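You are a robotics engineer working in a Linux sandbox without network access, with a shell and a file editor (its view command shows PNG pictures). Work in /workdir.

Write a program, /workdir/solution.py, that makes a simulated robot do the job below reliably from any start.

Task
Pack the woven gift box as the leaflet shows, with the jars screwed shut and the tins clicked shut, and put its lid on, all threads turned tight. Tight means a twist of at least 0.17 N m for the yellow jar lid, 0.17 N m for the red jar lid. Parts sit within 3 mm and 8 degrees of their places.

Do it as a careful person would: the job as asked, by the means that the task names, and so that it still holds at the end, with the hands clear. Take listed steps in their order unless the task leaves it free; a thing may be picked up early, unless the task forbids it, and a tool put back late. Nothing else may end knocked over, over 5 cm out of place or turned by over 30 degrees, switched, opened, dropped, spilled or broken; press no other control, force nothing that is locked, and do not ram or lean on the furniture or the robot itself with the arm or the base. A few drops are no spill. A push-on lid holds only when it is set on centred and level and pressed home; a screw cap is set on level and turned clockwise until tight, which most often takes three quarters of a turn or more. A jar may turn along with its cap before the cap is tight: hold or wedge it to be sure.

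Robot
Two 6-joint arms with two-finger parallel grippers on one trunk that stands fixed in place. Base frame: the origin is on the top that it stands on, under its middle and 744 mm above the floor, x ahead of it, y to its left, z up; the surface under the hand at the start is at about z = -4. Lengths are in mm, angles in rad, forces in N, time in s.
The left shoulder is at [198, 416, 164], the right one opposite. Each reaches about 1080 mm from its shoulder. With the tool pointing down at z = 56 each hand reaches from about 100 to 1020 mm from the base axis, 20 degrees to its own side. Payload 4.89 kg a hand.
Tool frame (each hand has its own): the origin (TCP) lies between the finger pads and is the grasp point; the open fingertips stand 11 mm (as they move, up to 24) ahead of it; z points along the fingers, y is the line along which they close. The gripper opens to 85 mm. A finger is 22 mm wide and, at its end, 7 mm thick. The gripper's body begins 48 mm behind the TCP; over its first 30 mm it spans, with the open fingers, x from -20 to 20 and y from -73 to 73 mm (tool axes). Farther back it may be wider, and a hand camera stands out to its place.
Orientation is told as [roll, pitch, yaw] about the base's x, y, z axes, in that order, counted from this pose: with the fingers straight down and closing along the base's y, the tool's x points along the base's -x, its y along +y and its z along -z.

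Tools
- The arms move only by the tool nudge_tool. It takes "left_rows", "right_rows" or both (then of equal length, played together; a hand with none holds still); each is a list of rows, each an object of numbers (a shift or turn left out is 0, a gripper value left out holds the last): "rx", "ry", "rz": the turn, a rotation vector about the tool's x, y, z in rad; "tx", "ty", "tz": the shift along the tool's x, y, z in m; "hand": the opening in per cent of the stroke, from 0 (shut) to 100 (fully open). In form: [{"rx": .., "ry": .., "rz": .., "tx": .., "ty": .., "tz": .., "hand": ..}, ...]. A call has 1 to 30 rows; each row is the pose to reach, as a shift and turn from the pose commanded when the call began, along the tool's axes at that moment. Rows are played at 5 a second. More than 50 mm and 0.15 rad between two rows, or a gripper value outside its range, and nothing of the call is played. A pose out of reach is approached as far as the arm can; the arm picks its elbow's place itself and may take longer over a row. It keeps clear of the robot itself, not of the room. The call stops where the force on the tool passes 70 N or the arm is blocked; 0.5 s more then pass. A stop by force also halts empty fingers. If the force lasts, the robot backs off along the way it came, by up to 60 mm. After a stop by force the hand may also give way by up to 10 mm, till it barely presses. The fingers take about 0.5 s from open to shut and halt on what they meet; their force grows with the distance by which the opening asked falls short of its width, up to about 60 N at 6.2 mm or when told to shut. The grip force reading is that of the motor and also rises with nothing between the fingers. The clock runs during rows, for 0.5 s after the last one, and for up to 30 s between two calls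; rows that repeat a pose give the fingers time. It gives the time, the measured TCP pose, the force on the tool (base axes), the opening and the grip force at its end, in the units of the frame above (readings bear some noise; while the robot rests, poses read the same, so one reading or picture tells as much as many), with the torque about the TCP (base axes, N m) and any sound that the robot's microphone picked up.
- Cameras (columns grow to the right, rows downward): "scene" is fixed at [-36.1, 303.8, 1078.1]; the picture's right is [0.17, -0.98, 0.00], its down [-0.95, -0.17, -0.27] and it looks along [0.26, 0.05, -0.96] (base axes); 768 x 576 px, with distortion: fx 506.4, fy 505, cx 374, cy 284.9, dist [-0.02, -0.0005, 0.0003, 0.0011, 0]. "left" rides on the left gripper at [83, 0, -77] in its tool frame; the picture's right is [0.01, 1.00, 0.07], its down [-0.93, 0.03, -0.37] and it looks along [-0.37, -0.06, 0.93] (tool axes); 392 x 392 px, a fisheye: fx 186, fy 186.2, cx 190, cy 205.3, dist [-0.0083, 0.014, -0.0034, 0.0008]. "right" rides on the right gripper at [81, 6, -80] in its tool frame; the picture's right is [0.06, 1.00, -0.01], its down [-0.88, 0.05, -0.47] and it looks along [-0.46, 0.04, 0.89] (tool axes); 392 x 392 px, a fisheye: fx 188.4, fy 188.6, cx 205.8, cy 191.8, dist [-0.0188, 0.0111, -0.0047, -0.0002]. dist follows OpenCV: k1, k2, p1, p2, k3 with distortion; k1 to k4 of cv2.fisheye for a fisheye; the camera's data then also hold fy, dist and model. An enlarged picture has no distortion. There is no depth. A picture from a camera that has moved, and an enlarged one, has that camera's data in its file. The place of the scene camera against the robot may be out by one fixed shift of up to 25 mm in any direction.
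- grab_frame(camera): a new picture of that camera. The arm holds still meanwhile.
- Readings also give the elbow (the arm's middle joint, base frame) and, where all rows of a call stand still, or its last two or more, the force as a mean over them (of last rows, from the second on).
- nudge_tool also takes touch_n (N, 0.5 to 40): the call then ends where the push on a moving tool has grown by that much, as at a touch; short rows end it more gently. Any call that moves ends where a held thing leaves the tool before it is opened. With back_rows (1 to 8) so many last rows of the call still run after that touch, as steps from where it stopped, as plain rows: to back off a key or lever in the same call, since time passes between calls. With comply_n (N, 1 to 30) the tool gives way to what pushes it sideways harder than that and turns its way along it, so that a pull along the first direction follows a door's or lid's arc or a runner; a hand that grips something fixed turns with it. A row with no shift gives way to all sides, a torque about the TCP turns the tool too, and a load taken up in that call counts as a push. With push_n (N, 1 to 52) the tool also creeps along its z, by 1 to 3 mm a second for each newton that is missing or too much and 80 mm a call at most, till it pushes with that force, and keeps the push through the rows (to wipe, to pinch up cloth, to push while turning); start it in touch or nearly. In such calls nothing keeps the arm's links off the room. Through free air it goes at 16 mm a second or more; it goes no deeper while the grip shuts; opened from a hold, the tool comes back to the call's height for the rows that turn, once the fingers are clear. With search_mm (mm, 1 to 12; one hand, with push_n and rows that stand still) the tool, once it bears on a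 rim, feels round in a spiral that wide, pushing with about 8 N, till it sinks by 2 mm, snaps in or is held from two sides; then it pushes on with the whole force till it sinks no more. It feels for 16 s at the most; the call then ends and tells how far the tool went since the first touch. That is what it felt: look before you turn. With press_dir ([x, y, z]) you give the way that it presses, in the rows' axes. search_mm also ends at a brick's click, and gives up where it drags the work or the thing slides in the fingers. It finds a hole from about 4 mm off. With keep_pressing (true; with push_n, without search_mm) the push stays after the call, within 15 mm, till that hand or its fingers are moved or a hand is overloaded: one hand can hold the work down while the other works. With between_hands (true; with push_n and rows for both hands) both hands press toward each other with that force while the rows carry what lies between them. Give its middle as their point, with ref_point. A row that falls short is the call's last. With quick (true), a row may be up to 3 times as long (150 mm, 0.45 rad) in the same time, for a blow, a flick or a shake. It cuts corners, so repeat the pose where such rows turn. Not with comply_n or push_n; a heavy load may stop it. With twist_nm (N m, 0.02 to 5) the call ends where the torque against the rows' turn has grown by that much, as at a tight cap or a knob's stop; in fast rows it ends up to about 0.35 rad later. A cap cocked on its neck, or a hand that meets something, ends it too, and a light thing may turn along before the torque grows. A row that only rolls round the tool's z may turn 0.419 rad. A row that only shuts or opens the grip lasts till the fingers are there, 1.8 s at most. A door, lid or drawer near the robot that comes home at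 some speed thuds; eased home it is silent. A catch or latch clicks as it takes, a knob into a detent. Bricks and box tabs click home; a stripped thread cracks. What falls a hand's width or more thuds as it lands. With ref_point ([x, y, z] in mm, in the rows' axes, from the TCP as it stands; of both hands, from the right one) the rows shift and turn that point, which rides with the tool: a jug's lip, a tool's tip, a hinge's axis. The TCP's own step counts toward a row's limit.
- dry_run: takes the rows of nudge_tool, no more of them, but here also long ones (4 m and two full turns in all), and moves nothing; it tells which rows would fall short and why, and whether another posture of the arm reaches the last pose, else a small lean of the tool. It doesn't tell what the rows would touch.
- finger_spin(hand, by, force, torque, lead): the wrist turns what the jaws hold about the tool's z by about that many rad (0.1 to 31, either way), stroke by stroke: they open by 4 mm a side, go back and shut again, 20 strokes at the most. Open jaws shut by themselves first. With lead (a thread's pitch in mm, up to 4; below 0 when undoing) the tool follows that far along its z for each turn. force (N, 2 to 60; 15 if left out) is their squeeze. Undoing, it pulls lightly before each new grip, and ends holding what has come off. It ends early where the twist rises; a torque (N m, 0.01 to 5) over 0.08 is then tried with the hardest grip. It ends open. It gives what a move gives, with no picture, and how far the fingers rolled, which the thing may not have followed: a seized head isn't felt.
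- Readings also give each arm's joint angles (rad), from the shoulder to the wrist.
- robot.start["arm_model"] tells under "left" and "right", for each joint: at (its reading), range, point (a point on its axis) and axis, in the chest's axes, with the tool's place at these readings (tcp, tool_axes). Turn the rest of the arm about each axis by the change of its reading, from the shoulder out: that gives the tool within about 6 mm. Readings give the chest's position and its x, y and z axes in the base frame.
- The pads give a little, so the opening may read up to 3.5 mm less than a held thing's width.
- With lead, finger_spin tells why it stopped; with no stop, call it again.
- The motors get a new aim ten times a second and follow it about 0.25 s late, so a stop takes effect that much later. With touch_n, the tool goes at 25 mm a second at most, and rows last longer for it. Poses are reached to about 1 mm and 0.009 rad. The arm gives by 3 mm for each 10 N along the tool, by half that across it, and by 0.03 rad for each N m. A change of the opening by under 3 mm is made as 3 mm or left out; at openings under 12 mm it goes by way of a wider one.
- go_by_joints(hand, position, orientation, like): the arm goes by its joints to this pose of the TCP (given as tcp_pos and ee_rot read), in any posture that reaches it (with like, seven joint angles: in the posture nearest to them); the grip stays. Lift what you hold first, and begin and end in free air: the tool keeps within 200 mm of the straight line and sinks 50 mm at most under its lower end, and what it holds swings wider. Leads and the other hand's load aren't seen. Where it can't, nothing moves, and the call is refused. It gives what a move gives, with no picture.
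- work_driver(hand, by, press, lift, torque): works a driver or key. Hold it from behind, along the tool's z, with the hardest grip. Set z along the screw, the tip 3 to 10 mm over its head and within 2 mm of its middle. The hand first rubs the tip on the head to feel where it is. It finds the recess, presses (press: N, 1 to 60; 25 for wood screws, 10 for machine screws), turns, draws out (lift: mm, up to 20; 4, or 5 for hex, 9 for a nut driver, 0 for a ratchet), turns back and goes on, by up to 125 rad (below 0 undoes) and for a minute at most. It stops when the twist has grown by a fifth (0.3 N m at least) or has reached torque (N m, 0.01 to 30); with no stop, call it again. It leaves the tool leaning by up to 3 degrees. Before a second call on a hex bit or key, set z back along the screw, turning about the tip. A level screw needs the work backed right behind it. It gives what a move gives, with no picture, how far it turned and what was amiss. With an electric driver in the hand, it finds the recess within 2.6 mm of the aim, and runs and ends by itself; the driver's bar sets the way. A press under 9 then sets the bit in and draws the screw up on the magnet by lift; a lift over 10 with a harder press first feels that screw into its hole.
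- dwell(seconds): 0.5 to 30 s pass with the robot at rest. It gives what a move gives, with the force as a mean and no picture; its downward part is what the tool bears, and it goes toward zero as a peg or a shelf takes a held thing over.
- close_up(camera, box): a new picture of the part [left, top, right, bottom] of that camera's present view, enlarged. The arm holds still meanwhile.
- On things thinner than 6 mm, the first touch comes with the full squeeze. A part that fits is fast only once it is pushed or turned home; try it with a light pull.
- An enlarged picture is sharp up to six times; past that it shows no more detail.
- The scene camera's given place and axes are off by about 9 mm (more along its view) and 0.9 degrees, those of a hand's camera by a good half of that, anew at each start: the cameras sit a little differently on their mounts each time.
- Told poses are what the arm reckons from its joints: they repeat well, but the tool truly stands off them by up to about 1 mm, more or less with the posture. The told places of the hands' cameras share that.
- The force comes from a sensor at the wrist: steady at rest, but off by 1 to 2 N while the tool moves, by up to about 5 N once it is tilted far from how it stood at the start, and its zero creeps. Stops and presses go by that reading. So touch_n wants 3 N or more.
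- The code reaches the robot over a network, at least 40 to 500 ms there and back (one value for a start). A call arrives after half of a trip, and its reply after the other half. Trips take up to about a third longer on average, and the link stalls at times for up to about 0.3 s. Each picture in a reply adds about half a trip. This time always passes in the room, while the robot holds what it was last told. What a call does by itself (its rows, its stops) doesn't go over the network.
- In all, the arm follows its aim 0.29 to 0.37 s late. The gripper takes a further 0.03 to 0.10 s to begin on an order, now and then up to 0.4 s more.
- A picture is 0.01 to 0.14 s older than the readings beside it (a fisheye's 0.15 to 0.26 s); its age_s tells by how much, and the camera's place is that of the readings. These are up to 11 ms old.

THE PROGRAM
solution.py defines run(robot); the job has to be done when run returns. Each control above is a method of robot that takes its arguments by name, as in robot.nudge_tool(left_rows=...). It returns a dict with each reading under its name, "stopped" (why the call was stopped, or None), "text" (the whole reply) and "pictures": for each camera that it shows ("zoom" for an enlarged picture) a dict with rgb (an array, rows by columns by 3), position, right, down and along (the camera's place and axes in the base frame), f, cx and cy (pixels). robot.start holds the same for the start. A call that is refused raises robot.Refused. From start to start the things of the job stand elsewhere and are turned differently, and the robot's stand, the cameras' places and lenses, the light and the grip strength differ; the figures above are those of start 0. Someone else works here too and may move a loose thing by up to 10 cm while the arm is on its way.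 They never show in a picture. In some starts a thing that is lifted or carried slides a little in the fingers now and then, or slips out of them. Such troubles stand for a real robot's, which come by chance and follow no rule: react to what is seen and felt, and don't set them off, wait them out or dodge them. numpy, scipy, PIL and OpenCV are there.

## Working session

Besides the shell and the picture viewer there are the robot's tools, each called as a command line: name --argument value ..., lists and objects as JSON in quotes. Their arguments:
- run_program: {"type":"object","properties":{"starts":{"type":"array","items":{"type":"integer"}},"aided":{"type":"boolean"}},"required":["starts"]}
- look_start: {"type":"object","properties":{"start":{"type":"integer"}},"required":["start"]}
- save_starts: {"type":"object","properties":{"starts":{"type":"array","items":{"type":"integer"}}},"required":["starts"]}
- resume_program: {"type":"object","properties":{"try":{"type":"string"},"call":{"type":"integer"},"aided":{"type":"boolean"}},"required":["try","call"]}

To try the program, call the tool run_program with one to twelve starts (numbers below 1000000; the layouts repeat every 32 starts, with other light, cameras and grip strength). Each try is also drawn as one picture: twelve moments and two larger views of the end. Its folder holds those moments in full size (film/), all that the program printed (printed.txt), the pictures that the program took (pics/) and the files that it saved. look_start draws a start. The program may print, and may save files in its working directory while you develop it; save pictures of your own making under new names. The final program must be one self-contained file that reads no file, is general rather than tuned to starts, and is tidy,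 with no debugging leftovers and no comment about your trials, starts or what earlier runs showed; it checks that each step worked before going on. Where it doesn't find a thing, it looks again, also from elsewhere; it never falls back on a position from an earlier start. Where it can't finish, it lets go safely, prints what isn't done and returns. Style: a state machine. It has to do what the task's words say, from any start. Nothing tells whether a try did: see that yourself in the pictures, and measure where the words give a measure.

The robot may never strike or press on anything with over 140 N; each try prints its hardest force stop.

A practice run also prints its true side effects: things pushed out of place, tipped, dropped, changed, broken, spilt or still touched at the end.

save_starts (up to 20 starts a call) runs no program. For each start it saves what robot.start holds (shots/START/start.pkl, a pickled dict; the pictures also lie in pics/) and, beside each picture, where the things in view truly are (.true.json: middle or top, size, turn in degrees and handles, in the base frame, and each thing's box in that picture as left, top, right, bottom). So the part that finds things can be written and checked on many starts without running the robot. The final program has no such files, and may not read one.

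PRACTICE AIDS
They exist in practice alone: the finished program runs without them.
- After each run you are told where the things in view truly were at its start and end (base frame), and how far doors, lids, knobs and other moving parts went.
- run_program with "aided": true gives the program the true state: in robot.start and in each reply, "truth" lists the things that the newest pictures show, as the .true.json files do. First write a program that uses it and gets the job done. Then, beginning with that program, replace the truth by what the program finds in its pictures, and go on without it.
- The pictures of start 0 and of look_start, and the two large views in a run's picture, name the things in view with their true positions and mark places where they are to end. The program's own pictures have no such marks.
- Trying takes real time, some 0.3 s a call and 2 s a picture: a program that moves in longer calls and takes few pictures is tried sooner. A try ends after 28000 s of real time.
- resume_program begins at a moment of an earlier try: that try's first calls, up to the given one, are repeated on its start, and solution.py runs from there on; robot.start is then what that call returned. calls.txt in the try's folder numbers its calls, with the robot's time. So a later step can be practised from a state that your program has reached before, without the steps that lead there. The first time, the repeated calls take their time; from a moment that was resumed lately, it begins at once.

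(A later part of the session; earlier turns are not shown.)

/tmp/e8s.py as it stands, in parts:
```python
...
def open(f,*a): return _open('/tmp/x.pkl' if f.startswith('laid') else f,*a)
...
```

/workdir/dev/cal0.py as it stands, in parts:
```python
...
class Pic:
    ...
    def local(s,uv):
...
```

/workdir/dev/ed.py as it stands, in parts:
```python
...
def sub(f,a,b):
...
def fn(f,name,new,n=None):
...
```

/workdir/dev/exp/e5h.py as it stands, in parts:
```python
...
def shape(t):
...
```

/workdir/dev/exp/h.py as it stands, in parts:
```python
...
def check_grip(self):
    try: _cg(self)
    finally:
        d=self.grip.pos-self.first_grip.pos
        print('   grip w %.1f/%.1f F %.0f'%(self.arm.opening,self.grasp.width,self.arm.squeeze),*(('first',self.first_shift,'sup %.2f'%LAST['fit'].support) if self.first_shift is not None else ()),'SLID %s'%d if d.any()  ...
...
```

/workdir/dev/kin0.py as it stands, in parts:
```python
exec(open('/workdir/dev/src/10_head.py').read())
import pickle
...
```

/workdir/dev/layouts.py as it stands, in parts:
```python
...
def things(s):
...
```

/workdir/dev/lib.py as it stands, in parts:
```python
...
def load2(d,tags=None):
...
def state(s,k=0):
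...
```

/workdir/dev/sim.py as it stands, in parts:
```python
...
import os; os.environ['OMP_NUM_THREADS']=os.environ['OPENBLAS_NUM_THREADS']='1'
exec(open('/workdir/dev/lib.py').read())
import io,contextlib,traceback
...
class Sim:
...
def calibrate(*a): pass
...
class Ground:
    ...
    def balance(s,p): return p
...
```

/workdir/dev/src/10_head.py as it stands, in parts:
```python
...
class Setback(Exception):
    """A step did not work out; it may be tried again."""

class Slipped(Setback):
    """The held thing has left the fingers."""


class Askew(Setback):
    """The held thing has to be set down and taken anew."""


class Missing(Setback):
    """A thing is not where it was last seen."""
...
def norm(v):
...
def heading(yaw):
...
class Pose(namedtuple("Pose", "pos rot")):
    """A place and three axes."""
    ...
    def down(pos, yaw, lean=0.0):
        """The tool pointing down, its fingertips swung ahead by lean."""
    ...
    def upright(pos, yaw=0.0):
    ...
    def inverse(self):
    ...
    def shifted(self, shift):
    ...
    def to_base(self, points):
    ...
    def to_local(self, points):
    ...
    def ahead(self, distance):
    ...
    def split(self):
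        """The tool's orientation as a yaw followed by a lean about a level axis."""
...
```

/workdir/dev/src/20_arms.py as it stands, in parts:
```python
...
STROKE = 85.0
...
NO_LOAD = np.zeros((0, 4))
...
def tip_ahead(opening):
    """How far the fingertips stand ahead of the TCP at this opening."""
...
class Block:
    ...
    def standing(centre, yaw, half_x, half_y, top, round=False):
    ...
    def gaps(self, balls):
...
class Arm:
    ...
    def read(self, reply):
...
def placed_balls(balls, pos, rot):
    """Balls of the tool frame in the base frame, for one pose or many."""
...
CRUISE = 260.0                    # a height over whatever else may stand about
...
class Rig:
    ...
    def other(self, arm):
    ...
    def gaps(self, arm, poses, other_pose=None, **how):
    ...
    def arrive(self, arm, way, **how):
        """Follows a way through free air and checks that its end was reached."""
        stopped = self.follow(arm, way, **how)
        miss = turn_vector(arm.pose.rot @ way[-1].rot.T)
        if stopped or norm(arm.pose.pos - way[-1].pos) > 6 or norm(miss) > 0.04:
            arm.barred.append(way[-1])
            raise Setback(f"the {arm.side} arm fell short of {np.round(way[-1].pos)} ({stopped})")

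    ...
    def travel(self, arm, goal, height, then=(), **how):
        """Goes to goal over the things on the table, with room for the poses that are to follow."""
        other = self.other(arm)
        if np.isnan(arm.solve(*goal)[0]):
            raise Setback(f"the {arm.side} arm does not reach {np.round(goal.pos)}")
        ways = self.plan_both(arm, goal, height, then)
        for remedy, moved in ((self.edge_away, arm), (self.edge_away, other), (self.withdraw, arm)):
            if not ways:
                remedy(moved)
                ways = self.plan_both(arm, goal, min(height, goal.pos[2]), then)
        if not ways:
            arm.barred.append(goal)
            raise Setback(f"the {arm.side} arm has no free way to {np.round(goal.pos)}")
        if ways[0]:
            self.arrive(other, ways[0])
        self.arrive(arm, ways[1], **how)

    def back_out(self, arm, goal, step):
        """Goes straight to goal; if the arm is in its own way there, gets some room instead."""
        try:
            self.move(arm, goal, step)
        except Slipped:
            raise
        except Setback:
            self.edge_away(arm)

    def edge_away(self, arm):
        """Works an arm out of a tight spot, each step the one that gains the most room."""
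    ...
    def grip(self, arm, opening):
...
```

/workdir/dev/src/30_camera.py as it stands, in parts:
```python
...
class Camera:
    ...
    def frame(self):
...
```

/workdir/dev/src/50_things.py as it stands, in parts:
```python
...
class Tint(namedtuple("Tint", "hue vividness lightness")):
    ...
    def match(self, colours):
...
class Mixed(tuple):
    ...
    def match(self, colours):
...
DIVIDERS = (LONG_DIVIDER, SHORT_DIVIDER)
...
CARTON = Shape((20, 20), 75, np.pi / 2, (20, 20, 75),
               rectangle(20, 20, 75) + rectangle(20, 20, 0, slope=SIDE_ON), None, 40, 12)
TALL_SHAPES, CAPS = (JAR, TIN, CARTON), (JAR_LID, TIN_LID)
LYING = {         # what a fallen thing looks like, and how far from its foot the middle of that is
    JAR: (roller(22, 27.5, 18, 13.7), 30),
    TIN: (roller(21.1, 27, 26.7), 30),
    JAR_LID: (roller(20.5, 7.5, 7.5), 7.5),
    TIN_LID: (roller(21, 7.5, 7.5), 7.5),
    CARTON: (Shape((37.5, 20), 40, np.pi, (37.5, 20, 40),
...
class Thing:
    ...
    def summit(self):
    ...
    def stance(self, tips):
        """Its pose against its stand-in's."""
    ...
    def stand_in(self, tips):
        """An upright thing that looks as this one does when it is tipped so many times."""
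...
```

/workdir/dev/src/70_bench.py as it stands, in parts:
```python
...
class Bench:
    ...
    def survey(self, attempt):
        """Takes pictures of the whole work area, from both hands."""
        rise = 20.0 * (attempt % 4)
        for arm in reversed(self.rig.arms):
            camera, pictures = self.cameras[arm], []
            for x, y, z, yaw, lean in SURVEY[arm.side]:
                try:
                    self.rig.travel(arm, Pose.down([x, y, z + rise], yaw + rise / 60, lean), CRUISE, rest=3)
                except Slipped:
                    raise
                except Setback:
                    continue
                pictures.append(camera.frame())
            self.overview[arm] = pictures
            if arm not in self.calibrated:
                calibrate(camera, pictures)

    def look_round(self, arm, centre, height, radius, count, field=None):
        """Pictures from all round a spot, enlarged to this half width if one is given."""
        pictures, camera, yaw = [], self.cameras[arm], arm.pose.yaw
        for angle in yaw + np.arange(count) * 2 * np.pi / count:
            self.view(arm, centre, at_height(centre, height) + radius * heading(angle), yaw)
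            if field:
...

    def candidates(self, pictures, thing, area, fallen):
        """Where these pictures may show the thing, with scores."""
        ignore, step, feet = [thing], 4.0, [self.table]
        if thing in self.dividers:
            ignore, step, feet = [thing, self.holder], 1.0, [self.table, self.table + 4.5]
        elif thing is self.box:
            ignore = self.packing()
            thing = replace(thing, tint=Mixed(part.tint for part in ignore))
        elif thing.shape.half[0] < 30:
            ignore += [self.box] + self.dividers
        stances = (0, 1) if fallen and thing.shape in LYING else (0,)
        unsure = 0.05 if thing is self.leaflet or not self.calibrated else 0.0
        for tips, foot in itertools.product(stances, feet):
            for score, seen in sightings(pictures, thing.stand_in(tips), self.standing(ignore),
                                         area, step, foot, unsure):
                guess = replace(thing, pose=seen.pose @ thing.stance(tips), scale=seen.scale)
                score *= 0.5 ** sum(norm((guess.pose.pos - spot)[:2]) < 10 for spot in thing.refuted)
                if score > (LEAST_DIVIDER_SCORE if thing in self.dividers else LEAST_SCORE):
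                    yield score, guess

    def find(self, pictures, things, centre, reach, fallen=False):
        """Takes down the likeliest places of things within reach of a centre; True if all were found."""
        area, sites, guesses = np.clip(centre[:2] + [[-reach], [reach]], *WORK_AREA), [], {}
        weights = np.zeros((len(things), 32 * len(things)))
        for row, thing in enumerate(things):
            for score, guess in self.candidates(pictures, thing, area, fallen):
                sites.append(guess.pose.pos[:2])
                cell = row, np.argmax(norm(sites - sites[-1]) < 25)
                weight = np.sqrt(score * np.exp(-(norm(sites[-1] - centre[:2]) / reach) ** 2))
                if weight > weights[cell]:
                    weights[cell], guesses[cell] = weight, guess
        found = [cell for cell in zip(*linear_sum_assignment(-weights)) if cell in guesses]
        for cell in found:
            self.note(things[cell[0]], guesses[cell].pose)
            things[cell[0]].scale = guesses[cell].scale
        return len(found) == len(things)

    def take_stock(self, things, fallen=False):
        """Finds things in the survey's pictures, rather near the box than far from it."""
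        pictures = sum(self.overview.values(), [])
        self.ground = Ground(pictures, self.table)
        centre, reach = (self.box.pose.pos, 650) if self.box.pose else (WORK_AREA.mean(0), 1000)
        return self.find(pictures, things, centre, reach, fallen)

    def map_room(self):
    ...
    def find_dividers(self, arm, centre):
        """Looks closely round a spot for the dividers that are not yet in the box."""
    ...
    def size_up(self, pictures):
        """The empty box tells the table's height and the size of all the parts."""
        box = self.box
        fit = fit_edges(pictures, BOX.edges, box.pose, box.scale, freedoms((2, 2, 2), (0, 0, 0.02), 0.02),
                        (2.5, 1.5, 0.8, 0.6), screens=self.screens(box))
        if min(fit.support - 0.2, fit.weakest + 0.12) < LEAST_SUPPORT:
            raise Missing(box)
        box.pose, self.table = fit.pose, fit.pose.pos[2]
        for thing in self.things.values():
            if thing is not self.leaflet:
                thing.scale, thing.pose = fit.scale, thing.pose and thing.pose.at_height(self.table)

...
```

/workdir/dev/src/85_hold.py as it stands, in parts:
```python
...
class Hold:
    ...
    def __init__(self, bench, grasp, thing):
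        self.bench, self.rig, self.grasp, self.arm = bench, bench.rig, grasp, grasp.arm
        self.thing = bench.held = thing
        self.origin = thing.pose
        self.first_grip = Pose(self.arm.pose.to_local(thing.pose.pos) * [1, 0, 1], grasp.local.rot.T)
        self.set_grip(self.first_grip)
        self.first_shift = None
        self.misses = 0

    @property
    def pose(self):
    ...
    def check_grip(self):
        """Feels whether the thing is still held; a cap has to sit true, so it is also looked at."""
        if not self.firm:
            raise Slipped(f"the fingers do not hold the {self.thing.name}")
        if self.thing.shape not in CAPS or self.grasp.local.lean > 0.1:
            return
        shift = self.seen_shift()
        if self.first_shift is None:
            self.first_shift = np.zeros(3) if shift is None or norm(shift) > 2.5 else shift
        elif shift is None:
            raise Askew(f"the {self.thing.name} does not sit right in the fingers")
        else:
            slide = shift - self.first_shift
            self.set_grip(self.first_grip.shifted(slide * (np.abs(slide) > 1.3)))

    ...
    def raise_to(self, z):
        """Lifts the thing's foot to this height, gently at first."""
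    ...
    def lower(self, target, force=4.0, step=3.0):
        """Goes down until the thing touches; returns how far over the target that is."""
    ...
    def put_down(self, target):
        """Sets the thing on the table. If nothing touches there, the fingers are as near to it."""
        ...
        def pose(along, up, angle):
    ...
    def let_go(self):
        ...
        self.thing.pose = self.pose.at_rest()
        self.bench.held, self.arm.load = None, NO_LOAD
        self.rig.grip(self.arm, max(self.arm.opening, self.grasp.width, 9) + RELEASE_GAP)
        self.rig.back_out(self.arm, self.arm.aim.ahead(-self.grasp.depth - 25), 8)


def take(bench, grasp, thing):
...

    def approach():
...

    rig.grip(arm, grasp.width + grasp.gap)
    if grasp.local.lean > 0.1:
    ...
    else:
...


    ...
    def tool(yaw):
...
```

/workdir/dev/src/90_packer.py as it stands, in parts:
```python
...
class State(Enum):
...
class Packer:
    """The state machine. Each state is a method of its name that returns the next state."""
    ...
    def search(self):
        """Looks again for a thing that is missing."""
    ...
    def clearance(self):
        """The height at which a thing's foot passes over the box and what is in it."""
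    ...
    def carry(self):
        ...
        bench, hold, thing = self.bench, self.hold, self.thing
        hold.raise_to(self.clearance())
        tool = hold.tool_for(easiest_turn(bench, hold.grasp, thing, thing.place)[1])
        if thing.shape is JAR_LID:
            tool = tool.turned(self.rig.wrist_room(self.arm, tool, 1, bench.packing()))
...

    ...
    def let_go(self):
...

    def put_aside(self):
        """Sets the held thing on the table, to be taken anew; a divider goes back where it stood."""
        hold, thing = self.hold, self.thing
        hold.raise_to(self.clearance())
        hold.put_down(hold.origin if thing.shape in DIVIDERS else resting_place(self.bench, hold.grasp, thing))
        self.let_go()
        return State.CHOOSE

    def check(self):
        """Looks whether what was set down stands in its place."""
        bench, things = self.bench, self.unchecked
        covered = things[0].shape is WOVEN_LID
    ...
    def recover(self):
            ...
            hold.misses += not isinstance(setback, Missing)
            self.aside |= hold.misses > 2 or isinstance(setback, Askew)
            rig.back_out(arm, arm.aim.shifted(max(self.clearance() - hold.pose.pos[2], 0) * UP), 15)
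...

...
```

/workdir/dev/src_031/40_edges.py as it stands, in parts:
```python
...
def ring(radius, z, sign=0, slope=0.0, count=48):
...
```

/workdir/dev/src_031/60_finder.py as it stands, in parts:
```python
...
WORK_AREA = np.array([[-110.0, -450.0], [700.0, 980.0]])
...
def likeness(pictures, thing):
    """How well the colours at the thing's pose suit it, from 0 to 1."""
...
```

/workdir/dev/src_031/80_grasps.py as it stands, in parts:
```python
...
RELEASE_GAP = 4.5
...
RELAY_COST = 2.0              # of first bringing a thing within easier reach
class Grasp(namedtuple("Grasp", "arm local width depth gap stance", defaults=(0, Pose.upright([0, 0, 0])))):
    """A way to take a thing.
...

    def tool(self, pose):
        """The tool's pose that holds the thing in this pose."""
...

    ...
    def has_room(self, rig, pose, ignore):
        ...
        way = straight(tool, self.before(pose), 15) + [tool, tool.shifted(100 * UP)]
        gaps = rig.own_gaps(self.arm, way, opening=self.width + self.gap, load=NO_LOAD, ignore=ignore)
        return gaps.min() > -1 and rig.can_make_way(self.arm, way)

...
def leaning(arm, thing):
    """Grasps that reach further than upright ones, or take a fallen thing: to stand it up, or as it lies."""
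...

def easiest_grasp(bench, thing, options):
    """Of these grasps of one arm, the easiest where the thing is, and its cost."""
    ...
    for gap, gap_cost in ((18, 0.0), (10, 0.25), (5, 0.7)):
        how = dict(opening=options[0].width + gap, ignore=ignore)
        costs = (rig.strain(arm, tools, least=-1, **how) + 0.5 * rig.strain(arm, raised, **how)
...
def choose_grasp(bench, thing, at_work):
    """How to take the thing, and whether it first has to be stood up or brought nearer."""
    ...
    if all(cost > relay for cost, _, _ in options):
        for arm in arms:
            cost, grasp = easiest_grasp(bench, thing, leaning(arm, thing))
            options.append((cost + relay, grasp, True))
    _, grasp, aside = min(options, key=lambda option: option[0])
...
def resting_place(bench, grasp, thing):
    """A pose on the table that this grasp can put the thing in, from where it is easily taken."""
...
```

```bash
cd /workdir && cat > dev/turns.py <<'E'
import re,glob,sys,math
for d in sorted(sum((glob.glob('/workdir/runs/%s_start*'%r) for r in sys.argv[1:]),[])):
    out={}; key=None; last=None
    for l in open(d+'/log.txt'):
        m=re.match(r'([A-Z_]+) (.*?) (left|right) #',l)
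        if m:
            key=m[2] if m[1] in('SET_LID_ON','FASTEN') and m[2] in('yellow lid','red lid') else None; last=None
            if key: out.setdefault(key,[]).append([m[1][0],0,'',0])
        m=re.search(r'push_n=.*yaw (\S+) .*F \[.* (\S+)\] T (\S+)',l)
        if key and m:
            y=float(m[1])
            if 'twist' in l: out[key][-1][1]+=(last-y+.3)%(2*math.pi)-.3; out[key][-1][2]='*' if 'torque' in l else ''; out[key][-1][3]=m[2]+'/'+m[3]
            last=y
    print(d.split('start')[1],' | '.join('%.1f= '%sum(x[1] for x in v)+' '.join('%s%.2f%s'%tuple(x[:3]) for x in v)+' '+str(v[-1][3]) for v in out.values()))
E
python3 dev/turns.py 031 032
```

```text
199 7.4= S5.90 F1.54* 5/-0.02 | 7.4= S5.90 F1.51* 6/-0.04
201 6.6= S5.89 F0.73* 4/0.0 | 6.7= S5.90 F0.80* 9/-0.05
202 7.0= S5.89 F1.07* 11/-0.01 | 6.9= S5.89 F1.02* 4/-0.04
204 7.7= S5.89 F1.80* 5/0.0 | 7.7= S5.90 F1.79* 4/0.02
205 7.9= S5.90 F2.02* 4/-0.06 | 8.0= S5.89 F2.14* 6/-0.05
209 7.0= S5.90 F1.12* 8/0.0 | 7.0= S5.90 F1.10* 7/-0.01
215 9.1= S5.89 F3.18* 13/-0.05 | 9.2= S5.90 F0.00 F3.30* 7/-0.05
216 8.4= S5.89 F2.50* 6/-0.02 | 8.6= S5.89 F2.67* 4/-0.02
219 8.2= S5.90 F2.28* 12/-0.03 | 8.3= S5.89 F2.43* 7/0.03
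221 8.6= S5.90 F2.65* 16/0.0 | 8.6= S5.90 F2.74* 5/-0.03
223 7.1= S5.90 F1.17* 4/-0.04 | 7.0= S5.89 F1.14* 4/-0.03
224 9.5= S5.89 F3.57* 8/0.0 | 10.3= S0.94* F0.00 S5.88 F3.52* 5/-0.03
257 6.9= S5.90 F0.99* 4/0.01 | 6.9= S5.90 F0.98* 4/-0.02
258 7.4= S5.90 F1.45* 52/-0.01 | 7.4= S5.89 F1.46* 3/0.03
259 8.2= S5.90 F2.27* 4/-0.05 | 8.1= S5.90 F2.23* 4/-0.02
260 7.2= S5.89 F1.34* 6/-0.03 | 7.4= S5.89 F1.46* 7/0.0
261 6.8= S5.90 F0.94* 7/0.01 | 6.9= S5.89 F1.01* 7/0.03
262 
264 8.7= S5.89 F2.85* 5/0.01 | 8.8= S5.90 F2.91* 6/0.03
267 9.4= S5.90 F3.49* 4/-0.07 | 9.4= S5.89 F3.48* 3/0.02
270 8.8= S5.90 F2.93* 6/-0.05 | 8.7= S5.89 F2.82* 10/-0.03
271 8.1= S5.89 F2.23* 5/-0.02 | 8.2= S5.90 F2.32* 5/-0.04
272 9.4= S5.90 F3.54* 6/-0.02 | 9.5= S5.89 F3.58* 5/-0.02
274 8.8= S5.89 F2.94* 6/-0.04 | 9.0= S5.89 F3.08* 6/-0.07
```

```bash
cd /workdir && python3 - <<'E'
exec(open('dev/ed.py').read())
sub('10_head.py','''class Slipped(Setback):''','''class Blocked(Setback):
    """An arm did not get to where it was sent."""


class Slipped(Setback):''')
A='20_arms.py'
sub(A,'raise Setback(f"the {arm.side} arm fell short','raise Blocked(f"the {arm.side} arm fell short')
sub(A,'raise Setback(f"the {arm.side} arm does not reach','raise Blocked(f"the {arm.side} arm does not reach')
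sub(A,'raise Setback(f"the {arm.side} arm has no free way','raise Blocked(f"the {arm.side} arm has no free way')
sub(A,'''        if ways[0]:
            self.arrive(other, ways[0])
        self.arrive(arm, ways[1], **how)
''','''        try:
            if ways[0]:
                self.arrive(other, ways[0])
            self.arrive(arm, ways[1], **how)
        except Blocked:
            for moved in (other, arm):
                with suppress(Blocked):
                    self.edge_away(moved)
            raise
''')
sub(A,'''        except Slipped:
            raise
        except Setback:
            self.edge_away(arm)
''','''        except Blocked:
            self.edge_away(arm)
''')
B='70_bench.py'
sub(B,'''                try:
                    self.rig.travel(arm, Pose.down([x, y, z + rise], yaw + rise / 60, lean), CRUISE, rest=3)
                except Slipped:
                    raise
                except Setback:
                    continue
                pictures.append(camera.frame())
''','''                with suppress(Blocked):
                    self.rig.travel(arm, Pose.down([x, y, z + rise], yaw + rise / 60, lean), CRUISE, rest=3)
                    pictures.append(camera.frame())
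''')
sub(B,'''    def candidates(self, pictures, thing, area, fallen):
        """Where these pictures may show the thing, with scores."""''','''    def candidates(self, pictures, thing, sought, area, fallen):
        """Where these pictures may show one of the sought things, with scores."""''')
sub(B,'thing.stand_in(tips), self.standing(ignore),','thing.stand_in(tips), self.standing(ignore + sought),')
sub(B,'self.candidates(pictures, thing, area, fallen)','self.candidates(pictures, thing, things, area, fallen)')
sub(B,'within reach of a centre; True if all were found."""','within reach of a centre; returns those found."""')
sub(B,'        return len(found) == len(things)\n','        return [things[row] for row, _ in found]\n')
fn(B,'search','''    def displaced(self, pictures, thing):
        """The loose things near this one that no longer show where they were; it may have knocked them."""
        return [other for other in self.standing([thing])
                if thing.pose and norm(other.pose.pos - thing.pose.pos) < 200
                and other.shape in LYING and not other.near_place
                and likeness(pictures, other.stand_in(other.pose.tips)) < 0.35]

    def search(self, arm, thing, attempt):
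        """Looks for a thing round where it was last seen; on later attempts all over the table."""
        if thing in self.dividers:
            if attempt > 1:
                self.survey(attempt)
                self.take_stock([self.holder])
            last = (attempt < 2 and thing.pose or self.holder.pose or self.box.pose).pos
            self.find_dividers(arm, last + 50 * min(attempt, 3) * heading(2.4 * attempt))
            return bool(thing.pose)
        if attempt > 1 or not thing.pose:
            self.survey(attempt + 1)
            return thing in self.take_stock([thing] + self.displaced(self.surveyed, thing, 1000), attempt > 0)
        last, reach = thing.pose.pos, 230 + 110 * attempt
        pictures = self.look_round(arm, last, self.table + 280 + 50 * attempt, 80 + 30 * attempt, 5)
        return thing in self.find(pictures, [thing] + self.displaced(pictures, thing, reach), last, reach, True)
''')
fn(B,'displaced','''    def displaced(self, pictures, thing, reach):
        """The loose things near this one that no longer show where they were; it may have knocked them."""
        return [other for other in self.standing([thing])
                if thing.pose and norm(other.pose.pos - thing.pose.pos) < reach
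                and other.shape in LYING and not other.near_place
                and likeness(pictures, other.stand_in(other.pose.tips)) < 0.35]
''')
sub(B,'''            if arm not in self.calibrated:
                calibrate(camera, pictures)
''','''            if arm not in self.calibrated:
                calibrate(camera, pictures)
        self.ground = Ground(self.surveyed, self.table)

    @property
    def surveyed(self):
        return sum(self.overview.values(), [])
''')
sub(B,'''        pictures = sum(self.overview.values(), [])
        self.ground = Ground(pictures, self.table)
        centre, reach = (self.box.pose.pos, 650) if self.box.pose else (WORK_AREA.mean(0), 1000)
        return self.find(pictures, things, centre, reach, fallen)
''','''        self.ground = Ground(self.surveyed, self.table)
        centre, reach = (self.box.pose.pos, 650) if self.box.pose else (WORK_AREA.mean(0), 1000)
        return self.find(self.surveyed, things, centre, reach, fallen)
''')
E
grep -n -E "Bench\.|def (find|search|take_stock|survey|look_round|candidates)|likeness" dev/sim.py | cut -c1-220
```

```text
24:        s.rig.obstacles=lambda ig:Bench.obstacles(s.bench,ig)
111:def candidates(self,pictures,thing,area,*a,**k):
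114:Bench.candidates=candidates
121:Bench.measure=measure
126:_rl=Bench.read_leaflet
132:Bench.read_leaflet=read_leaflet
```

```bash
cd /workdir && python3 - <<'E'
exec(open('dev/ed.py').read())
B='70_bench.py'
sub(B,'''        self.ground = Ground(self.surveyed, self.table)
        centre, reach''','''        centre, reach''')
sub(B,'''        box.pose, self.table = fit.pose, fit.pose.pos[2]
''','''        box.pose, self.table = fit.pose, fit.pose.pos[2]
        self.ground = Ground(self.surveyed, self.table)
''')
sub('dev/sim.py','def candidates(self,pictures,thing,area,*a,**k):','Bench.displaced=lambda *a:[]\ndef candidates(self,pictures,thing,sought,area,*a,**k):')
E
sed -n 96,116p dev/sim.py | cut -c1-200; cat > dev/f2.py <<'E'
import sys; sys.path.insert(0,'/workdir/dev')
from lib import *
P,T,c=load2(262,('search','survey')); p=state(262,1); b=p.bench
Q=[q for q in P if q.tag=='search']; S=Q[3:8]
for q in S: b.ground.balance(q)
t=b.things['red jar']; D=b.displaced(S,t,230); print([o.name for o in D])
print([(o.name,o.pose.pos,o.pose.tips) for o in b.find(S,[t]+D,t.pose.pos,230,True)])
g,aside=choose_grasp(b,t,p.arm); print(g.arm.side,g.tool(t.pose).pos,g.tool(t.pose).lean,g.gap,g.stance.tips,aside)
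p=state(262,1); b=p.bench; t=b.things['red jar']; b.overview={0:Q[13:31]}; b.ground=Ground(b.surveyed,b.table)
D=b.displaced(b.surveyed,t,1000); print([(o.name,o.pose.pos,o.pose.tips) for o in b.take_stock([t]+D,True)])
E
python3 dev/f2.py
```

```text
                if g<-2.5 and not (s.target and s.vessel(s.target[0]) is t): s.hits[t.name+' at '+(s.target[0].name if s.target else '')+' in '+'<'.join(f.name for f in traceback.extract_stack()[-4:-1
            if (balls[...,2]-balls[...,3]).min()<s.table-2: s.hits['table at '+s.target[0].name]=round((balls[...,2]-balls[...,3]).min()-s.table)
        return s.reply(stopped=stop,heard=heard)
def calibrate(*a): pass
_Ground=Ground
class Ground:
    STEP=8.0
    def __init__(s,pictures,z):
        s.points=grid(WORK_AREA,8.0,z); b=np.concatenate([s.points+8*UP,np.ones_like(s.points[...,:1])*10],-1)
        s.bare=np.all([k.gaps(b)>0 for k in S.rig.obstacles([])[1:]]+[norm((s.points-a.base)[...,:2])>100 for a in S.rig.arms]+[norm(s.points[...,:2])>80,s.points[...,0]>0,np.abs(s.points[...,1]-S.W['
    def balance(s,p): return p
def truth_of(thing):
    t=S.W[thing.name]
    if thing.shape.period and thing.pose and not t.pose.tips: return min((t.pose.turned(a) for a in t.shape.turns()),key=thing.pose.apart)
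    return t.pose
Bench.displaced=lambda *a:[]
def candidates(self,pictures,thing,sought,area,*a,**k):
    p=truth_of(thing)
    return [(0.5,replace(thing,pose=p,scale=S.W[thing.name].scale))] if ((p.pos[:2]>area[0])&(p.pos[:2]<area[1])).all() else []
Bench.candidates=candidates
def fit_edges(pictures,edges,pose,scale,*a,**k):
['yellow lid']
[('red jar', array([476.46, 209.48,  21.23]), 1), ('yellow lid', array([466.49, 137.98,  -1.24]), 0)]
left [439.07 193.73  33.85] 0.0007963267947696187 18 1 True
[('red jar', array([477.25, 208.55,  22.95]), 1), ('yellow lid', array([467.29, 136.65,  -1.8 ]), 0)]
```

```bash
cd /workdir && for d in runs/0{19,2[0-7],3[12]}_start*; do [ -f $d/log.txt ] && awk -v s=${d#runs/} '/^[A-Z_]+ /{st=$1" "$2" "$3; n0=$(NF-2)} /left the tool/ && st!~/FASTEN|CHECK/{l=$0; sub(/.*the tool */,"",l); sub(/ yaw.*/,"",l); r=$0; sub(/.*row /,"",r); sub(/[: ].*/,"",r); print s,st,"call+"($2-n0),"row",r,l}' $d/log.txt; done | sed -E 's/_start/\//; s/ +/ /g'
```

```text
019/28 CARRY blue tin call+1 row 8 [181.7 111.9 166.3]
020/10 CARRY second short call+1 row 7 [468.9 57.7 110.6]
020/12 CARRY first short call+1 row 5 [393.5 296.7 90.8]
020/7 CARRY yellow jar call+1 row 6 [174.7 -47.9 127.7]
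020/8 CARRY woven lid call+1 row 5 [ 281.9 -163.4 126.7]
022/5 PUT_ASIDE red lid call+3 row 7 [442.4 77.9 118.3]
025/17 LAY purple carton call+188.976 row 8 [ 305.7 -143.9 120.1]
026/51 CARRY long divider call+1 row 6 [400.5 -11.3 104.3]
026/51 CARRY long divider call+1 row 7 [400.0 -10.8 109.4]
026/51 LAY red jar call+230 row 14 [351.3 239.7 92.7]
026/51 PUT_ASIDE red jar call+1 row 6 [449.7 148.3 89.5]
026/51 CARRY red jar call+1 row 7 [441.7 53.5 154.2]
026/52 LAY yellow jar call+182 row 13 [ 134.0 -110.1 87.4]
026/52 PUT_ASIDE red lid call+1 row 6 [405.1 148.7 82.8]
026/52 CARRY purple carton call+1 row 7 [ 307.6 -107.2 143.7]
026/52 GRASP purple carton call+718 row 3 crack [381.1 108.1 19.7]
026/54 LAY blue tin call+301 row 8 [410.3 334.8 117.2]
026/54 PUT_ASIDE blue tin call+1 row 7 [451.5 -11.0 93.9]
026/54 PUT_ASIDE blue lid call+2 row 14 thud [220.9 169.9 158.6]
026/55 PUT_ASIDE red jar call+1 row 6 [306.6 324.3 78.4]
026/55 PUT_ASIDE green lid call+2 row 12 [411.9 321.7 81.5]
027/192 GRASP purple carton call+657 row 3 [ 68.5 207.5 37.7]
027/27 PUT_ASIDE red jar call+1 row 15 [177.9 -41.9 119.6]
027/27 PUT_ASIDE blue lid call+2 row 18 thud [207.4 -45.0 87.4]
027/63 LAY red jar call+269 row 6 [443.5 330.3 109.8]
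027/63 CARRY red jar call+1 row 7 [450.4 337.0 143.3]
031/199 CARRY blue tin call+1 row 8 [ 288.5 -106.5 160.6]
031/199 PUT_ASIDE red lid call+3 row 11 [352.4 180.7 30.8]
031/202 CARRY first short call+1 row 6 [429.8 102.2 102.7]
031/202 CARRY green tin call+1 row 9 [284.2 353.2 175.4]
032/257 CARRY second short call+1 row 6 [418.8 108.1 105.8]
032/259 CARRY woven lid call+1 row 6 [ 361.9 -204.7 148.2]
032/262 CARRY red jar call+1 row 9 [500.7 215.5 177.0]
032/267 CARRY first short call+1 row 7 [477.3 50.2 105.4]
032/267 PUT_ASIDE blue lid call+3 row 30 [465.5 361.3 73.3]
032/271 CARRY yellow jar call+1 row 7 [132.3 -33.2 145.6]
```

```bash
cd /workdir && cat dev/p1.py | cut -c1-260; sed -n 1,30p dev/sim.py | cut -c1-220; grep -n -i "slip" dev/sim.py | cut -c1-330; for x in 031_start199 031_start202 032_start271 027_start63 026_start51; do grep -A6 -E "left the tool" runs/$x/log.txt | grep -E "left the tool|find (red|yellow) jar|find (green|blue) tin" | sed -E 's/.*the tool//; s/yaw.*//; s/err.*//; s/ +/ /g' | tr '\n' ' '; echo; done
```

```text
"planning only: can a fallen thing be taken?"
import sys; __name__='x'; exec(open('/workdir/dev/sim.py').read()); __name__='__main__'
def test(seed):
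    r=Sim(seed,0); out=Counter()
    with contextlib.redirect_stdout(io.StringIO()):
        p=Packer(r); st=State.SURVEY
        while not p.steps: st=getattr(p,st.name.lower())()
    b=p.bench; ns=[]
    for t in p.steps:
        w=r.W[t.name]
        if t.shape in LYING:
            home=w.pose; ns.append(len(free_spots(b,t)))
            for i in range(3 if t.shape in TALL_SHAPES else 1):
                w.pose=home; r.scatter(w,2 if t.shape in CAPS else 1,5,60); t.pose=w.pose; k='tall' if t.shape in TALL_SHAPES else 'cap'
                try:
                    g,_=choose_grasp(b,t,p.arm); resting_place(b,g,t); out[k+' %d'%g.stance.tips]+=1
                except Setback as e:
                    balls=placed_balls(t.shape.balls()*t.scale,*t.pose); near=min((min(x.gaps(balls).min() for x in o.blocks),o.name) for o in b.standing([t]))
                    out[k+' FAIL']+=1; print(seed,t.name,str(e)[-22:],t.summit[:2].round(),'%.0f %s'%near,flush=True)
        w.pose=t.pose=t.place
    if min(ns)<25: print(seed,'spots',min(ns))
    return out
from multiprocessing import Pool
with Pool(2,maxtasksperchild=1) as pool: print(sum(pool.map(test,eval(sys.argv[1]),1),Counter()))
"""kinematic stand-in: python3 dev/sim.py SEEDS [trouble] [exp files]   (seed%32 = layout)"""
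import os; os.environ['OMP_NUM_THREADS']=os.environ['OPENBLAS_NUM_THREADS']='1'
exec(open('/workdir/dev/lib.py').read())
import io,contextlib,traceback
from layouts import things as layout
WRIST_GIVE=0.0
class Sim:
    class Refused(Exception): pass
    def __init__(s,seed,trouble):
        global S; S=s; n=seed%32; s.rng=np.random.default_rng(seed); s.trouble=trouble; s.clock=0; s.calls=0; s.notes=[]
        s.start=pickle.load(open(f'/workdir/shots/{n}/start.pkl','rb')); s.start.pop('truth',None)
        s.rig=Rig(s); T=layout(n); N={t['name']:t for t in T}; sc=tscale(T)
        N['first short divider'],N['second short divider']=sh=[t for t in T if t['name']=='short divider']
        s.W=W=all_things()
        for k,t in W.items():
            if k not in('leaflet','divider holder'): t.pose=tpose(N[k] if k in N else N[TN[k]])
            t.scale=sc
        s.table=W['box'].pose.pos[2]; L=[t for t in T if t['name']=='leaflet' and abs(t['centre'][1]-W['box'].pose.pos[1])<350]
        if L: l=L[0]; k=l['size'][0]/420; p=tpose(l); W['leaflet'].pose=Pose(p.to_base([101*k,-74*k,0]),p.rot); W['leaflet'].scale=k
        else: W['leaflet'].pose=Pose.upright([570,W['box'].pose.pos[1]-40,s.table],-np.pi/2)
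        W['divider holder'].pose=min((tpose(t) for t in sh),key=lambda p:norm(p.pos-W['long divider'].pose.pos)).at_height(s.table)
        s.held={a:None for a in s.rig.arms}; s.target=None; s.refuse=s.rng.uniform(-3,17); s.hits={}
        s.bench=NS(leaflet=W['leaflet'],table=s.table,standing=lambda ig:[t for t in W.values() if t not in ig])
        s.rig.obstacles=lambda ig:Bench.obstacles(s.bench,ig)
    def note(s,m): s.notes.append(m); print('   SIM',m)
    def reply(s,**k):
        r=dict(stopped=None,clock=round(s.clock)); s.calls+=1; s.clock+=0.8
        if s.calls>4000: raise RuntimeError('too many calls')
        for a in s.rig.arms:
            for key,v in dict(tcp_pos=a.pose.pos,ee_rot=Rotation.from_matrix(a.pose.rot@FINGERS_DOWN).as_euler('xyz'),grip_width=a.opening,gripper_force=30*bool(s.held[a]),contact_force=a.force,ft_torque=np.zeros(3)).ite
79:                    s.note('slip %s tips %d'%(t.name,t.pose.tips)); break
158:    sb=Counter(l[:70] for l in txt.split('\n') if l.split(':')[0].isupper() and ':' in l and 'SIM' not in l and 'last seen' not in l and 'slipped' not in l)
 [ 288.5 -106.5 160.6]   find blue tin [(0.48, 1)] [ 347.0 -127.3 13.2]   [352.4 180.7 30.8]  
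 [429.8 102.2 102.7]   [284.2 353.2 175.4]   find green tin [(0.6, 1), (0.34, 1), (0.17, 1)] [223.5 356.7 16.0]   [353.3 65.4 115.5]  
 [132.3 -33.2 145.6]   [342.2 24.5 111.4]  
 [443.5 330.3 109.8]   [450.4 337.0 143.3]   find red jar [(0.71, 1)] [432.6 330.5 17.2]  
 [400.5 -11.3 104.3]   [400.0 -10.8 109.4]   [351.3 239.7 92.7]   find red jar [(0.36, 1)] [500.1 141.1 16.5]   [449.7 148.3 89.5]   find red jar [(0.71, 1)] [518.9 153.3 17.2]   [441.7 53.5 154.2]   [236.5 -98.3 112.6]  
```

```bash
cd /workdir && cat > dev/p2.py <<'E'
"planning only: a thing falls, rolls till it meets something; can it be taken?"
import sys; __name__='x'; exec(open('/workdir/dev/sim.py').read()); __name__='__main__'
def fall(r,w,mean):
    def gap(pose):
        balls=placed_balls(w.shape.balls()*w.scale,*pose)
        if not w.shape.period:
            R=w.shape.half[0]; pts=np.vstack([ring(R if z<58 else R-4,z,count=16).points for z in np.linspace(0,w.shape.height,6)]); balls=np.c_[pose.to_base(pts*w.scale),np.zeros(len(pts))]
        return min([(min(x.gaps(balls).min() for x in o.blocks),o.name) for o in r.W.values() if o is not w]+[((norm((balls[:,:3]-c)[:,:2])-R).min(),'base') for c,R in [(a.base,75) for a in r.rig.arms]+[(np.zeros(3),54)]])
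    home=w.pose
    for _ in range(200):
        a=r.rng.uniform(0,7); pose=Pose.upright(home.pos+r.rng.uniform(0,70)*heading(a),a+np.pi*(r.rng.random()<.3))@w.stance(1)
        if gap(pose)[0]>0: break
    d=heading(a+np.pi/2*r.rng.choice([-1,1]))
    for _ in range(int(min(r.rng.exponential(mean),250)/2)):
        if gap(pose.shifted(2*d))[0]<0: break
        pose=pose.shifted(2*d)
    w.pose=pose; return gap(pose)
def test(seed):
    r=Sim(seed,0); out=Counter()
    with contextlib.redirect_stdout(io.StringIO()):
        p=Packer(r); st=State.SURVEY
        while not p.steps: st=getattr(p,st.name.lower())()
    b=p.bench; r.rng=np.random.default_rng(seed)
    for t in p.steps:
        w=r.W[t.name]
        if t.shape in LYING:
            near=fall(r,w,0.1 if t.shape is CARTON else 60); t.pose=w.pose; k='tall' if t.shape in TALL_SHAPES else 'cap'
            try:
                g,_=choose_grasp(b,t,p.arm); resting_place(b,g,t); out[k+' %d'%g.stance.tips+' ends'*int(abs(g.local.rot[2,1])>.9)]+=1
            except Setback as e:
                out[k+' FAIL']+=1; print(seed,t.name,'spot' if 'spot' in str(e) else '',t.summit[:2].round().astype(int),'%.0f %s'%near,end=' | ',flush=True)
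        w.pose=t.pose=t.place
    return out
from multiprocessing import Pool
with Pool(2,maxtasksperchild=1) as pool: print('\n',sum(pool.map(test,eval(sys.argv[1]),1),Counter()))
E
time python3 dev/p2.py 'range(32)'
```

```text
1 red lid  [533 256] 1 leaflet | 1 green lid  [520 202] 11 leaflet | 2 yellow lid  [315 113] 1 box | 3 red lid  [ 98 -81] 63 base | 3 green lid  [288 372] 12 purple carton | 5 blue tin  [608 474] 0 leaflet | 8 red jar  [182 -12] 0 box | 7 green lid  [403 267] 90 purple carton | 8 yellow lid  [343 309] 1 purple carton | 9 yellow jar  [ 44 314] 11 base | 10 yellow lid  [460 327] 18 red lid | 9 green lid  [110 334] 4 base | 9 blue lid  [317 209] 44 box | 10 blue lid  [ 79 190] 135 box | 12 red jar  [264 404] 2 green tin | 11 yellow lid  [69 33] 1 base | 11 blue lid  [224 479] 87 base | 13 yellow lid  [276 327] 36 green lid | 13 red lid  [134 244] 28 box | 13 green lid  [250 233] 10 box | 15 green lid  [192 550] 101 base | 16 yellow lid  [472 303] 64 leaflet | 17 red lid  [285 503] 78 green lid | 18 red lid  [512 303] 59 leaflet | 18 blue lid  [ 58 292] 30 base | 21 yellow lid  [222 377] 13 blue lid | 22 yellow lid  [493 256] 2 leaflet | 22 blue lid  [279 367] 34 white carton | 24 green lid  [395 215] 11 box | 26 green tin  [366 307] 2 purple carton | 26 yellow lid  [286 163] 5 box | 26 green lid  [269 306] 46 purple carton | 26 blue lid  [255 499] 120 base | 27 green lid  [228 527] 105 base | 29 yellow lid  [536 307] 2 leaflet | 29 green lid  [168  88] 2 box | 30 red lid  [322 208] 1 box | 31 red jar  [458 306] 1 leaflet | 31 red lid  [239 136] 1 box | 31 blue lid  [208 399] 56 base | 
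 Counter({'tall 0': 140, 'cap 0': 90, 'tall 1': 46, 'cap FAIL': 34, 'tall FAIL': 6, 'cap 1': 4})
real	3m38.636s
user	7m6.444s
sys	0m0.906s
```

```bash
cd /workdir && python3 - <<'E'
exec(open('dev/ed.py').read())
G='80_grasps.py'
sub(G,'''def easiest_grasp(bench, thing, options):''','''def by_the_ends(arm, thing):
    """Grasps that fetch a lying thing, as it lies, from where it has rolled against something."""
    length, radius = thing.shape.height * thing.scale, thing.shape.half[0] * thing.scale
    depth = 2 * radius - 7 if thing.shape in TALL_SHAPES else thing.shape.depth
    stance = thing.stance(1)
    for yaw, lean in itertools.product((np.pi / 2, -np.pi / 2), (0, 0.35, -0.35, 0.7, -0.7)):
        tool = Pose.down(stance.ahead(length / 2).pos, yaw, lean).ahead(depth - radius - tip_ahead(length))
        yield (2 * RELAY_COST + 1.5 * abs(lean),
               Grasp(arm, stance.inverse() @ tool, length, depth, stance=stance))


def easiest_grasp(bench, thing, options):''')
sub(G,'''        for arm in arms:
            cost, grasp = easiest_grasp(bench, thing, leaning(arm, thing))
''','''        for arm, ways in itertools.product(arms, [leaning] + [by_the_ends] * (thing.pose.tips == 1)):
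            cost, grasp = easiest_grasp(bench, thing, ways(arm, thing))
''')
sub(G,'how = dict(opening=options[0].width + gap, ignore=ignore)','how = dict(opening=min(options[0].width + gap, STROKE), ignore=ignore)')
sub(G,'opening=self.width + self.gap, load=NO_LOAD, ignore=ignore)','opening=self.opening, load=NO_LOAD, ignore=ignore)')
sub(G,'''    def tool(self, pose):''','''    @property
    def opening(self):
        return min(self.width + self.gap, STROKE)

    def tool(self, pose):''')
sub(G,'how = dict(opening=min(options[0].width + gap, STROKE), ignore=ignore)','how = dict(opening=options[0]._replace(gap=gap).opening, ignore=ignore)')
H='85_hold.py'
sub(H,'rig.grip(arm, grasp.width + grasp.gap)','rig.grip(arm, grasp.opening)')
sub(H,'''        self.first_grip = Pose(self.arm.pose.to_local(thing.pose.pos) * [1, 0, 1], grasp.local.rot.T)
''','''        planned = grasp.local.inverse()
        self.first_grip = planned.shifted((self.arm.pose.to_local(thing.pose.pos) - planned.pos) * [1, 0, 1])
''')
sub(H,'''        self.misses = 0
''','''        self.askew = False        # whether it has to be set down and taken anew
        self.misses = 0
''')
sub(H,'''            raise Askew(f"the''','''            self.askew = True
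            raise Setback(f"the''')
sub(H,'''        self.rig.grip(self.arm, max(self.arm.opening, self.grasp.width, 9) + RELEASE_GAP)
''','''        gap = self.grasp.gap if self.askew else RELEASE_GAP
        self.rig.grip(self.arm, max(self.arm.opening, self.grasp.width, 9) + gap)
''')
sub('10_head.py','''class Askew(Setback):
    """The held thing has to be set down and taken anew."""


''','')
P='90_packer.py'
sub(P,'isinstance(setback, Askew)','hold.askew')
sub(P,'''        hold.raise_to(self.clearance())
        tool = ''','''        hold.raise_to(self.clearance())
        hold.check_grip()
        tool = ''')
fn(P,'put_aside','''    def put_aside(self):
        """Sets the held thing down, to be taken anew; a divider or a badly held thing where it came from."""
        hold, thing = self.hold, self.thing
        hold.raise_to(self.clearance())
        back = hold.askew or thing.shape in DIVIDERS
        if not back:
            hold.check_grip()
        hold.put_down(hold.origin if back else resting_place(self.bench, hold.grasp, thing))
        self.let_go()
        return State.CHOOSE
''')
E
sed -i 's/^    _cg(self)$/    _cg(self)/' dev/exp/h.py; grep -n Askew dev/*.py dev/exp/*.py dev/src/*.py; time python3 dev/p2.py 'range(32)'; sed -n 38,82p dev/sim.py | cut -c1-250
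```

```text
9 yellow jar  [ 44 314] 11 base | 12 red jar  [264 404] 2 green tin | 26 green tin  [366 307] 2 purple carton | 26 yellow lid  [286 163] 5 box | 
 Counter({'tall 0': 139, 'cap 0': 76, 'cap 1 ends': 51, 'tall 1': 42, 'tall 1 ends': 8, 'tall FAIL': 3, 'cap FAIL': 1})
        a=s.rig.arms[hand=='right']; a.aim=a.pose=Pose(np.array(position),Rotation.from_euler('xyz',orientation).as_matrix()@FINGERS_DOWN); a.joints=a.solve(*a.pose); return s.reply()
    def low(s,t):
        if t.shape.period: return t.points(t.shape.corners())[:,2].min()
        return t.points(np.vstack([ring(t.shape.half[0],z).points for z in(0,t.shape.height)]))[:,2].min()
    def inbox(s,t): return (np.abs(s.W['box'].pose.to_local(t.pose.pos)[:2])<[85,55]).all()
    def vessel(s,t): return next((v for v in s.W.values() if v.shape in(JAR,TIN) and norm((v.pose.pos-t.pose.pos)[:2])<4),None) if t.shape in(JAR_LID,TIN_LID) else None
    def support(s,t):
        if s.vessel(t): return s.vessel(t).pose.pos[2]+61*t.scale
        return s.table+t.scale*((LEDGE if t.shape is WOVEN_LID else FLOOR) if s.inbox(t) else 5*(t.shape in DIVIDERS))
    def scatter(s,t,tips,lo,hi):
        for _ in range(200):
            a=s.rng.uniform(0,7); pos=at_height(t.pose.pos+s.rng.uniform(lo,hi)*heading(a),s.table+t.scale*(0,t.shape.half[0],t.shape.height)[tips])
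            g=replace(t,pose=Pose.tipped(pos,s.rng.uniform(0,7) if tips else t.pose.bearing,tips)); balls=placed_balls(t.shape.balls()*t.scale,*g.pose)
            if all(b.gaps(balls).min()>(0 if tips else 12) for b in s.rig.obstacles([t])[1:]) and norm(pos[:2])>130 and pos[0]>-45 and all(norm((pos-x.base)[:2])>150 for x in s.rig.arms): t.pose=g.pose; return
    def nudge_tool(s,left_rows=None,right_rows=None,touch_n=None,push_n=None,twist_nm=None):
        a=s.rig.arms[right_rows is not None]; rows=left_rows or right_rows; start=a.aim; last=start; stop=None; heard=None
        P=[Pose(start.to_base([1000*r[k] for k in('tx','ty','tz')]),start.rot@turn([r[k] for k in('rx','ry','rz')])) for r in rows]
        assert 1<=len(rows)<=30
        for p in P:
            if norm(p.pos-last.pos)>50 or norm(turn_vector(last.rot.T@p.rot))>0.15: raise s.Refused('step too long')
            last=p
        gaps=np.minimum(s.rig.each_gap(a,P,ignore=list(s.W.values()))[:,1:3].min(1),s.rig.mutual_gaps(a,P)); g0=min(s.rig.each_gap(a,[a.pose],ignore=list(s.W.values()))[0,1:3].min(),s.rig.mutual_gaps(a,[a.pose])[0]); done=[]
        for p,r,g in zip(P,rows,gaps):
            if g<min(s.refuse,g0-0.5): a.aim=a.pose; s.note('refused'); break
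            a.aim=p; a.pose=p; a.force=np.zeros(3); h=s.held[a]; depth=0
            if 'hand' in r:
                w=r['hand']*.85
                if h and w>a.opening+2:
                    t=h[0]; s.held[a]=h=None; fall=s.low(t)-s.support(t); off=50*norm(t.pose.rot[:,2]-t.pose.at_rest().rot[:,2])
                    if fall>4 or off>6: s.note('DROPPED %s %.0f mm, askew %.2f'%(t.name,fall,off/50))
                    t.pose=t.pose.at_rest(); t.pose=t.pose.shifted((s.support(t)-s.low(t))*UP); v=s.vessel(t)
                    if v: v.shape=SHUT_JAR if v.shape is JAR else SHUT_TIN; t.pose=t.pose.shifted([5000,0,0])
                if not h:
                    if s.target and w<s.target[1]<=a.opening and s.target[0].blocks[-1].gaps(np.c_[p.to_base([[x,0,tip_ahead(w)-2] for x in(-9,0,9)]),np.zeros(3)]).min()<1:
                        s.held[a]=h=[s.target[0],p.inverse()@s.target[0].pose,s.target[0].pose,s.rng.random()<s.trouble]; w=s.target[1]
                    a.opening=w
            if h:
                t=h[0]; t.pose=p@h[1]; depth=s.support(t)-s.low(t)
                if h[3] and t.pose.pos[2]>h[2].pos[2]+15:
                    s.held[a]=None; t.pose=h[2]; a.opening-=3; stop='the held thing left the tool'
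                    if not s.inbox(t) and t.shape.half[0]<30: s.scatter(t,int(s.rng.random()<.7)*(2 if t.shape in CAPS else 1),10,90)
                    s.note('slip %s tips %d'%(t.name,t.pose.tips)); break
            else:
                for v in s.W.values():
                    if v.shape in(SHUT_JAR,SHUT_TIN) and norm((v.pose.pos-p.pos)[:2])<5 and a.opening<v.width-5: depth=v.summit[2]+tip_ahead(a.opening)-p.pos[2]
real	3m50.603s
user	7m33.245s
sys	0m0.815s
```

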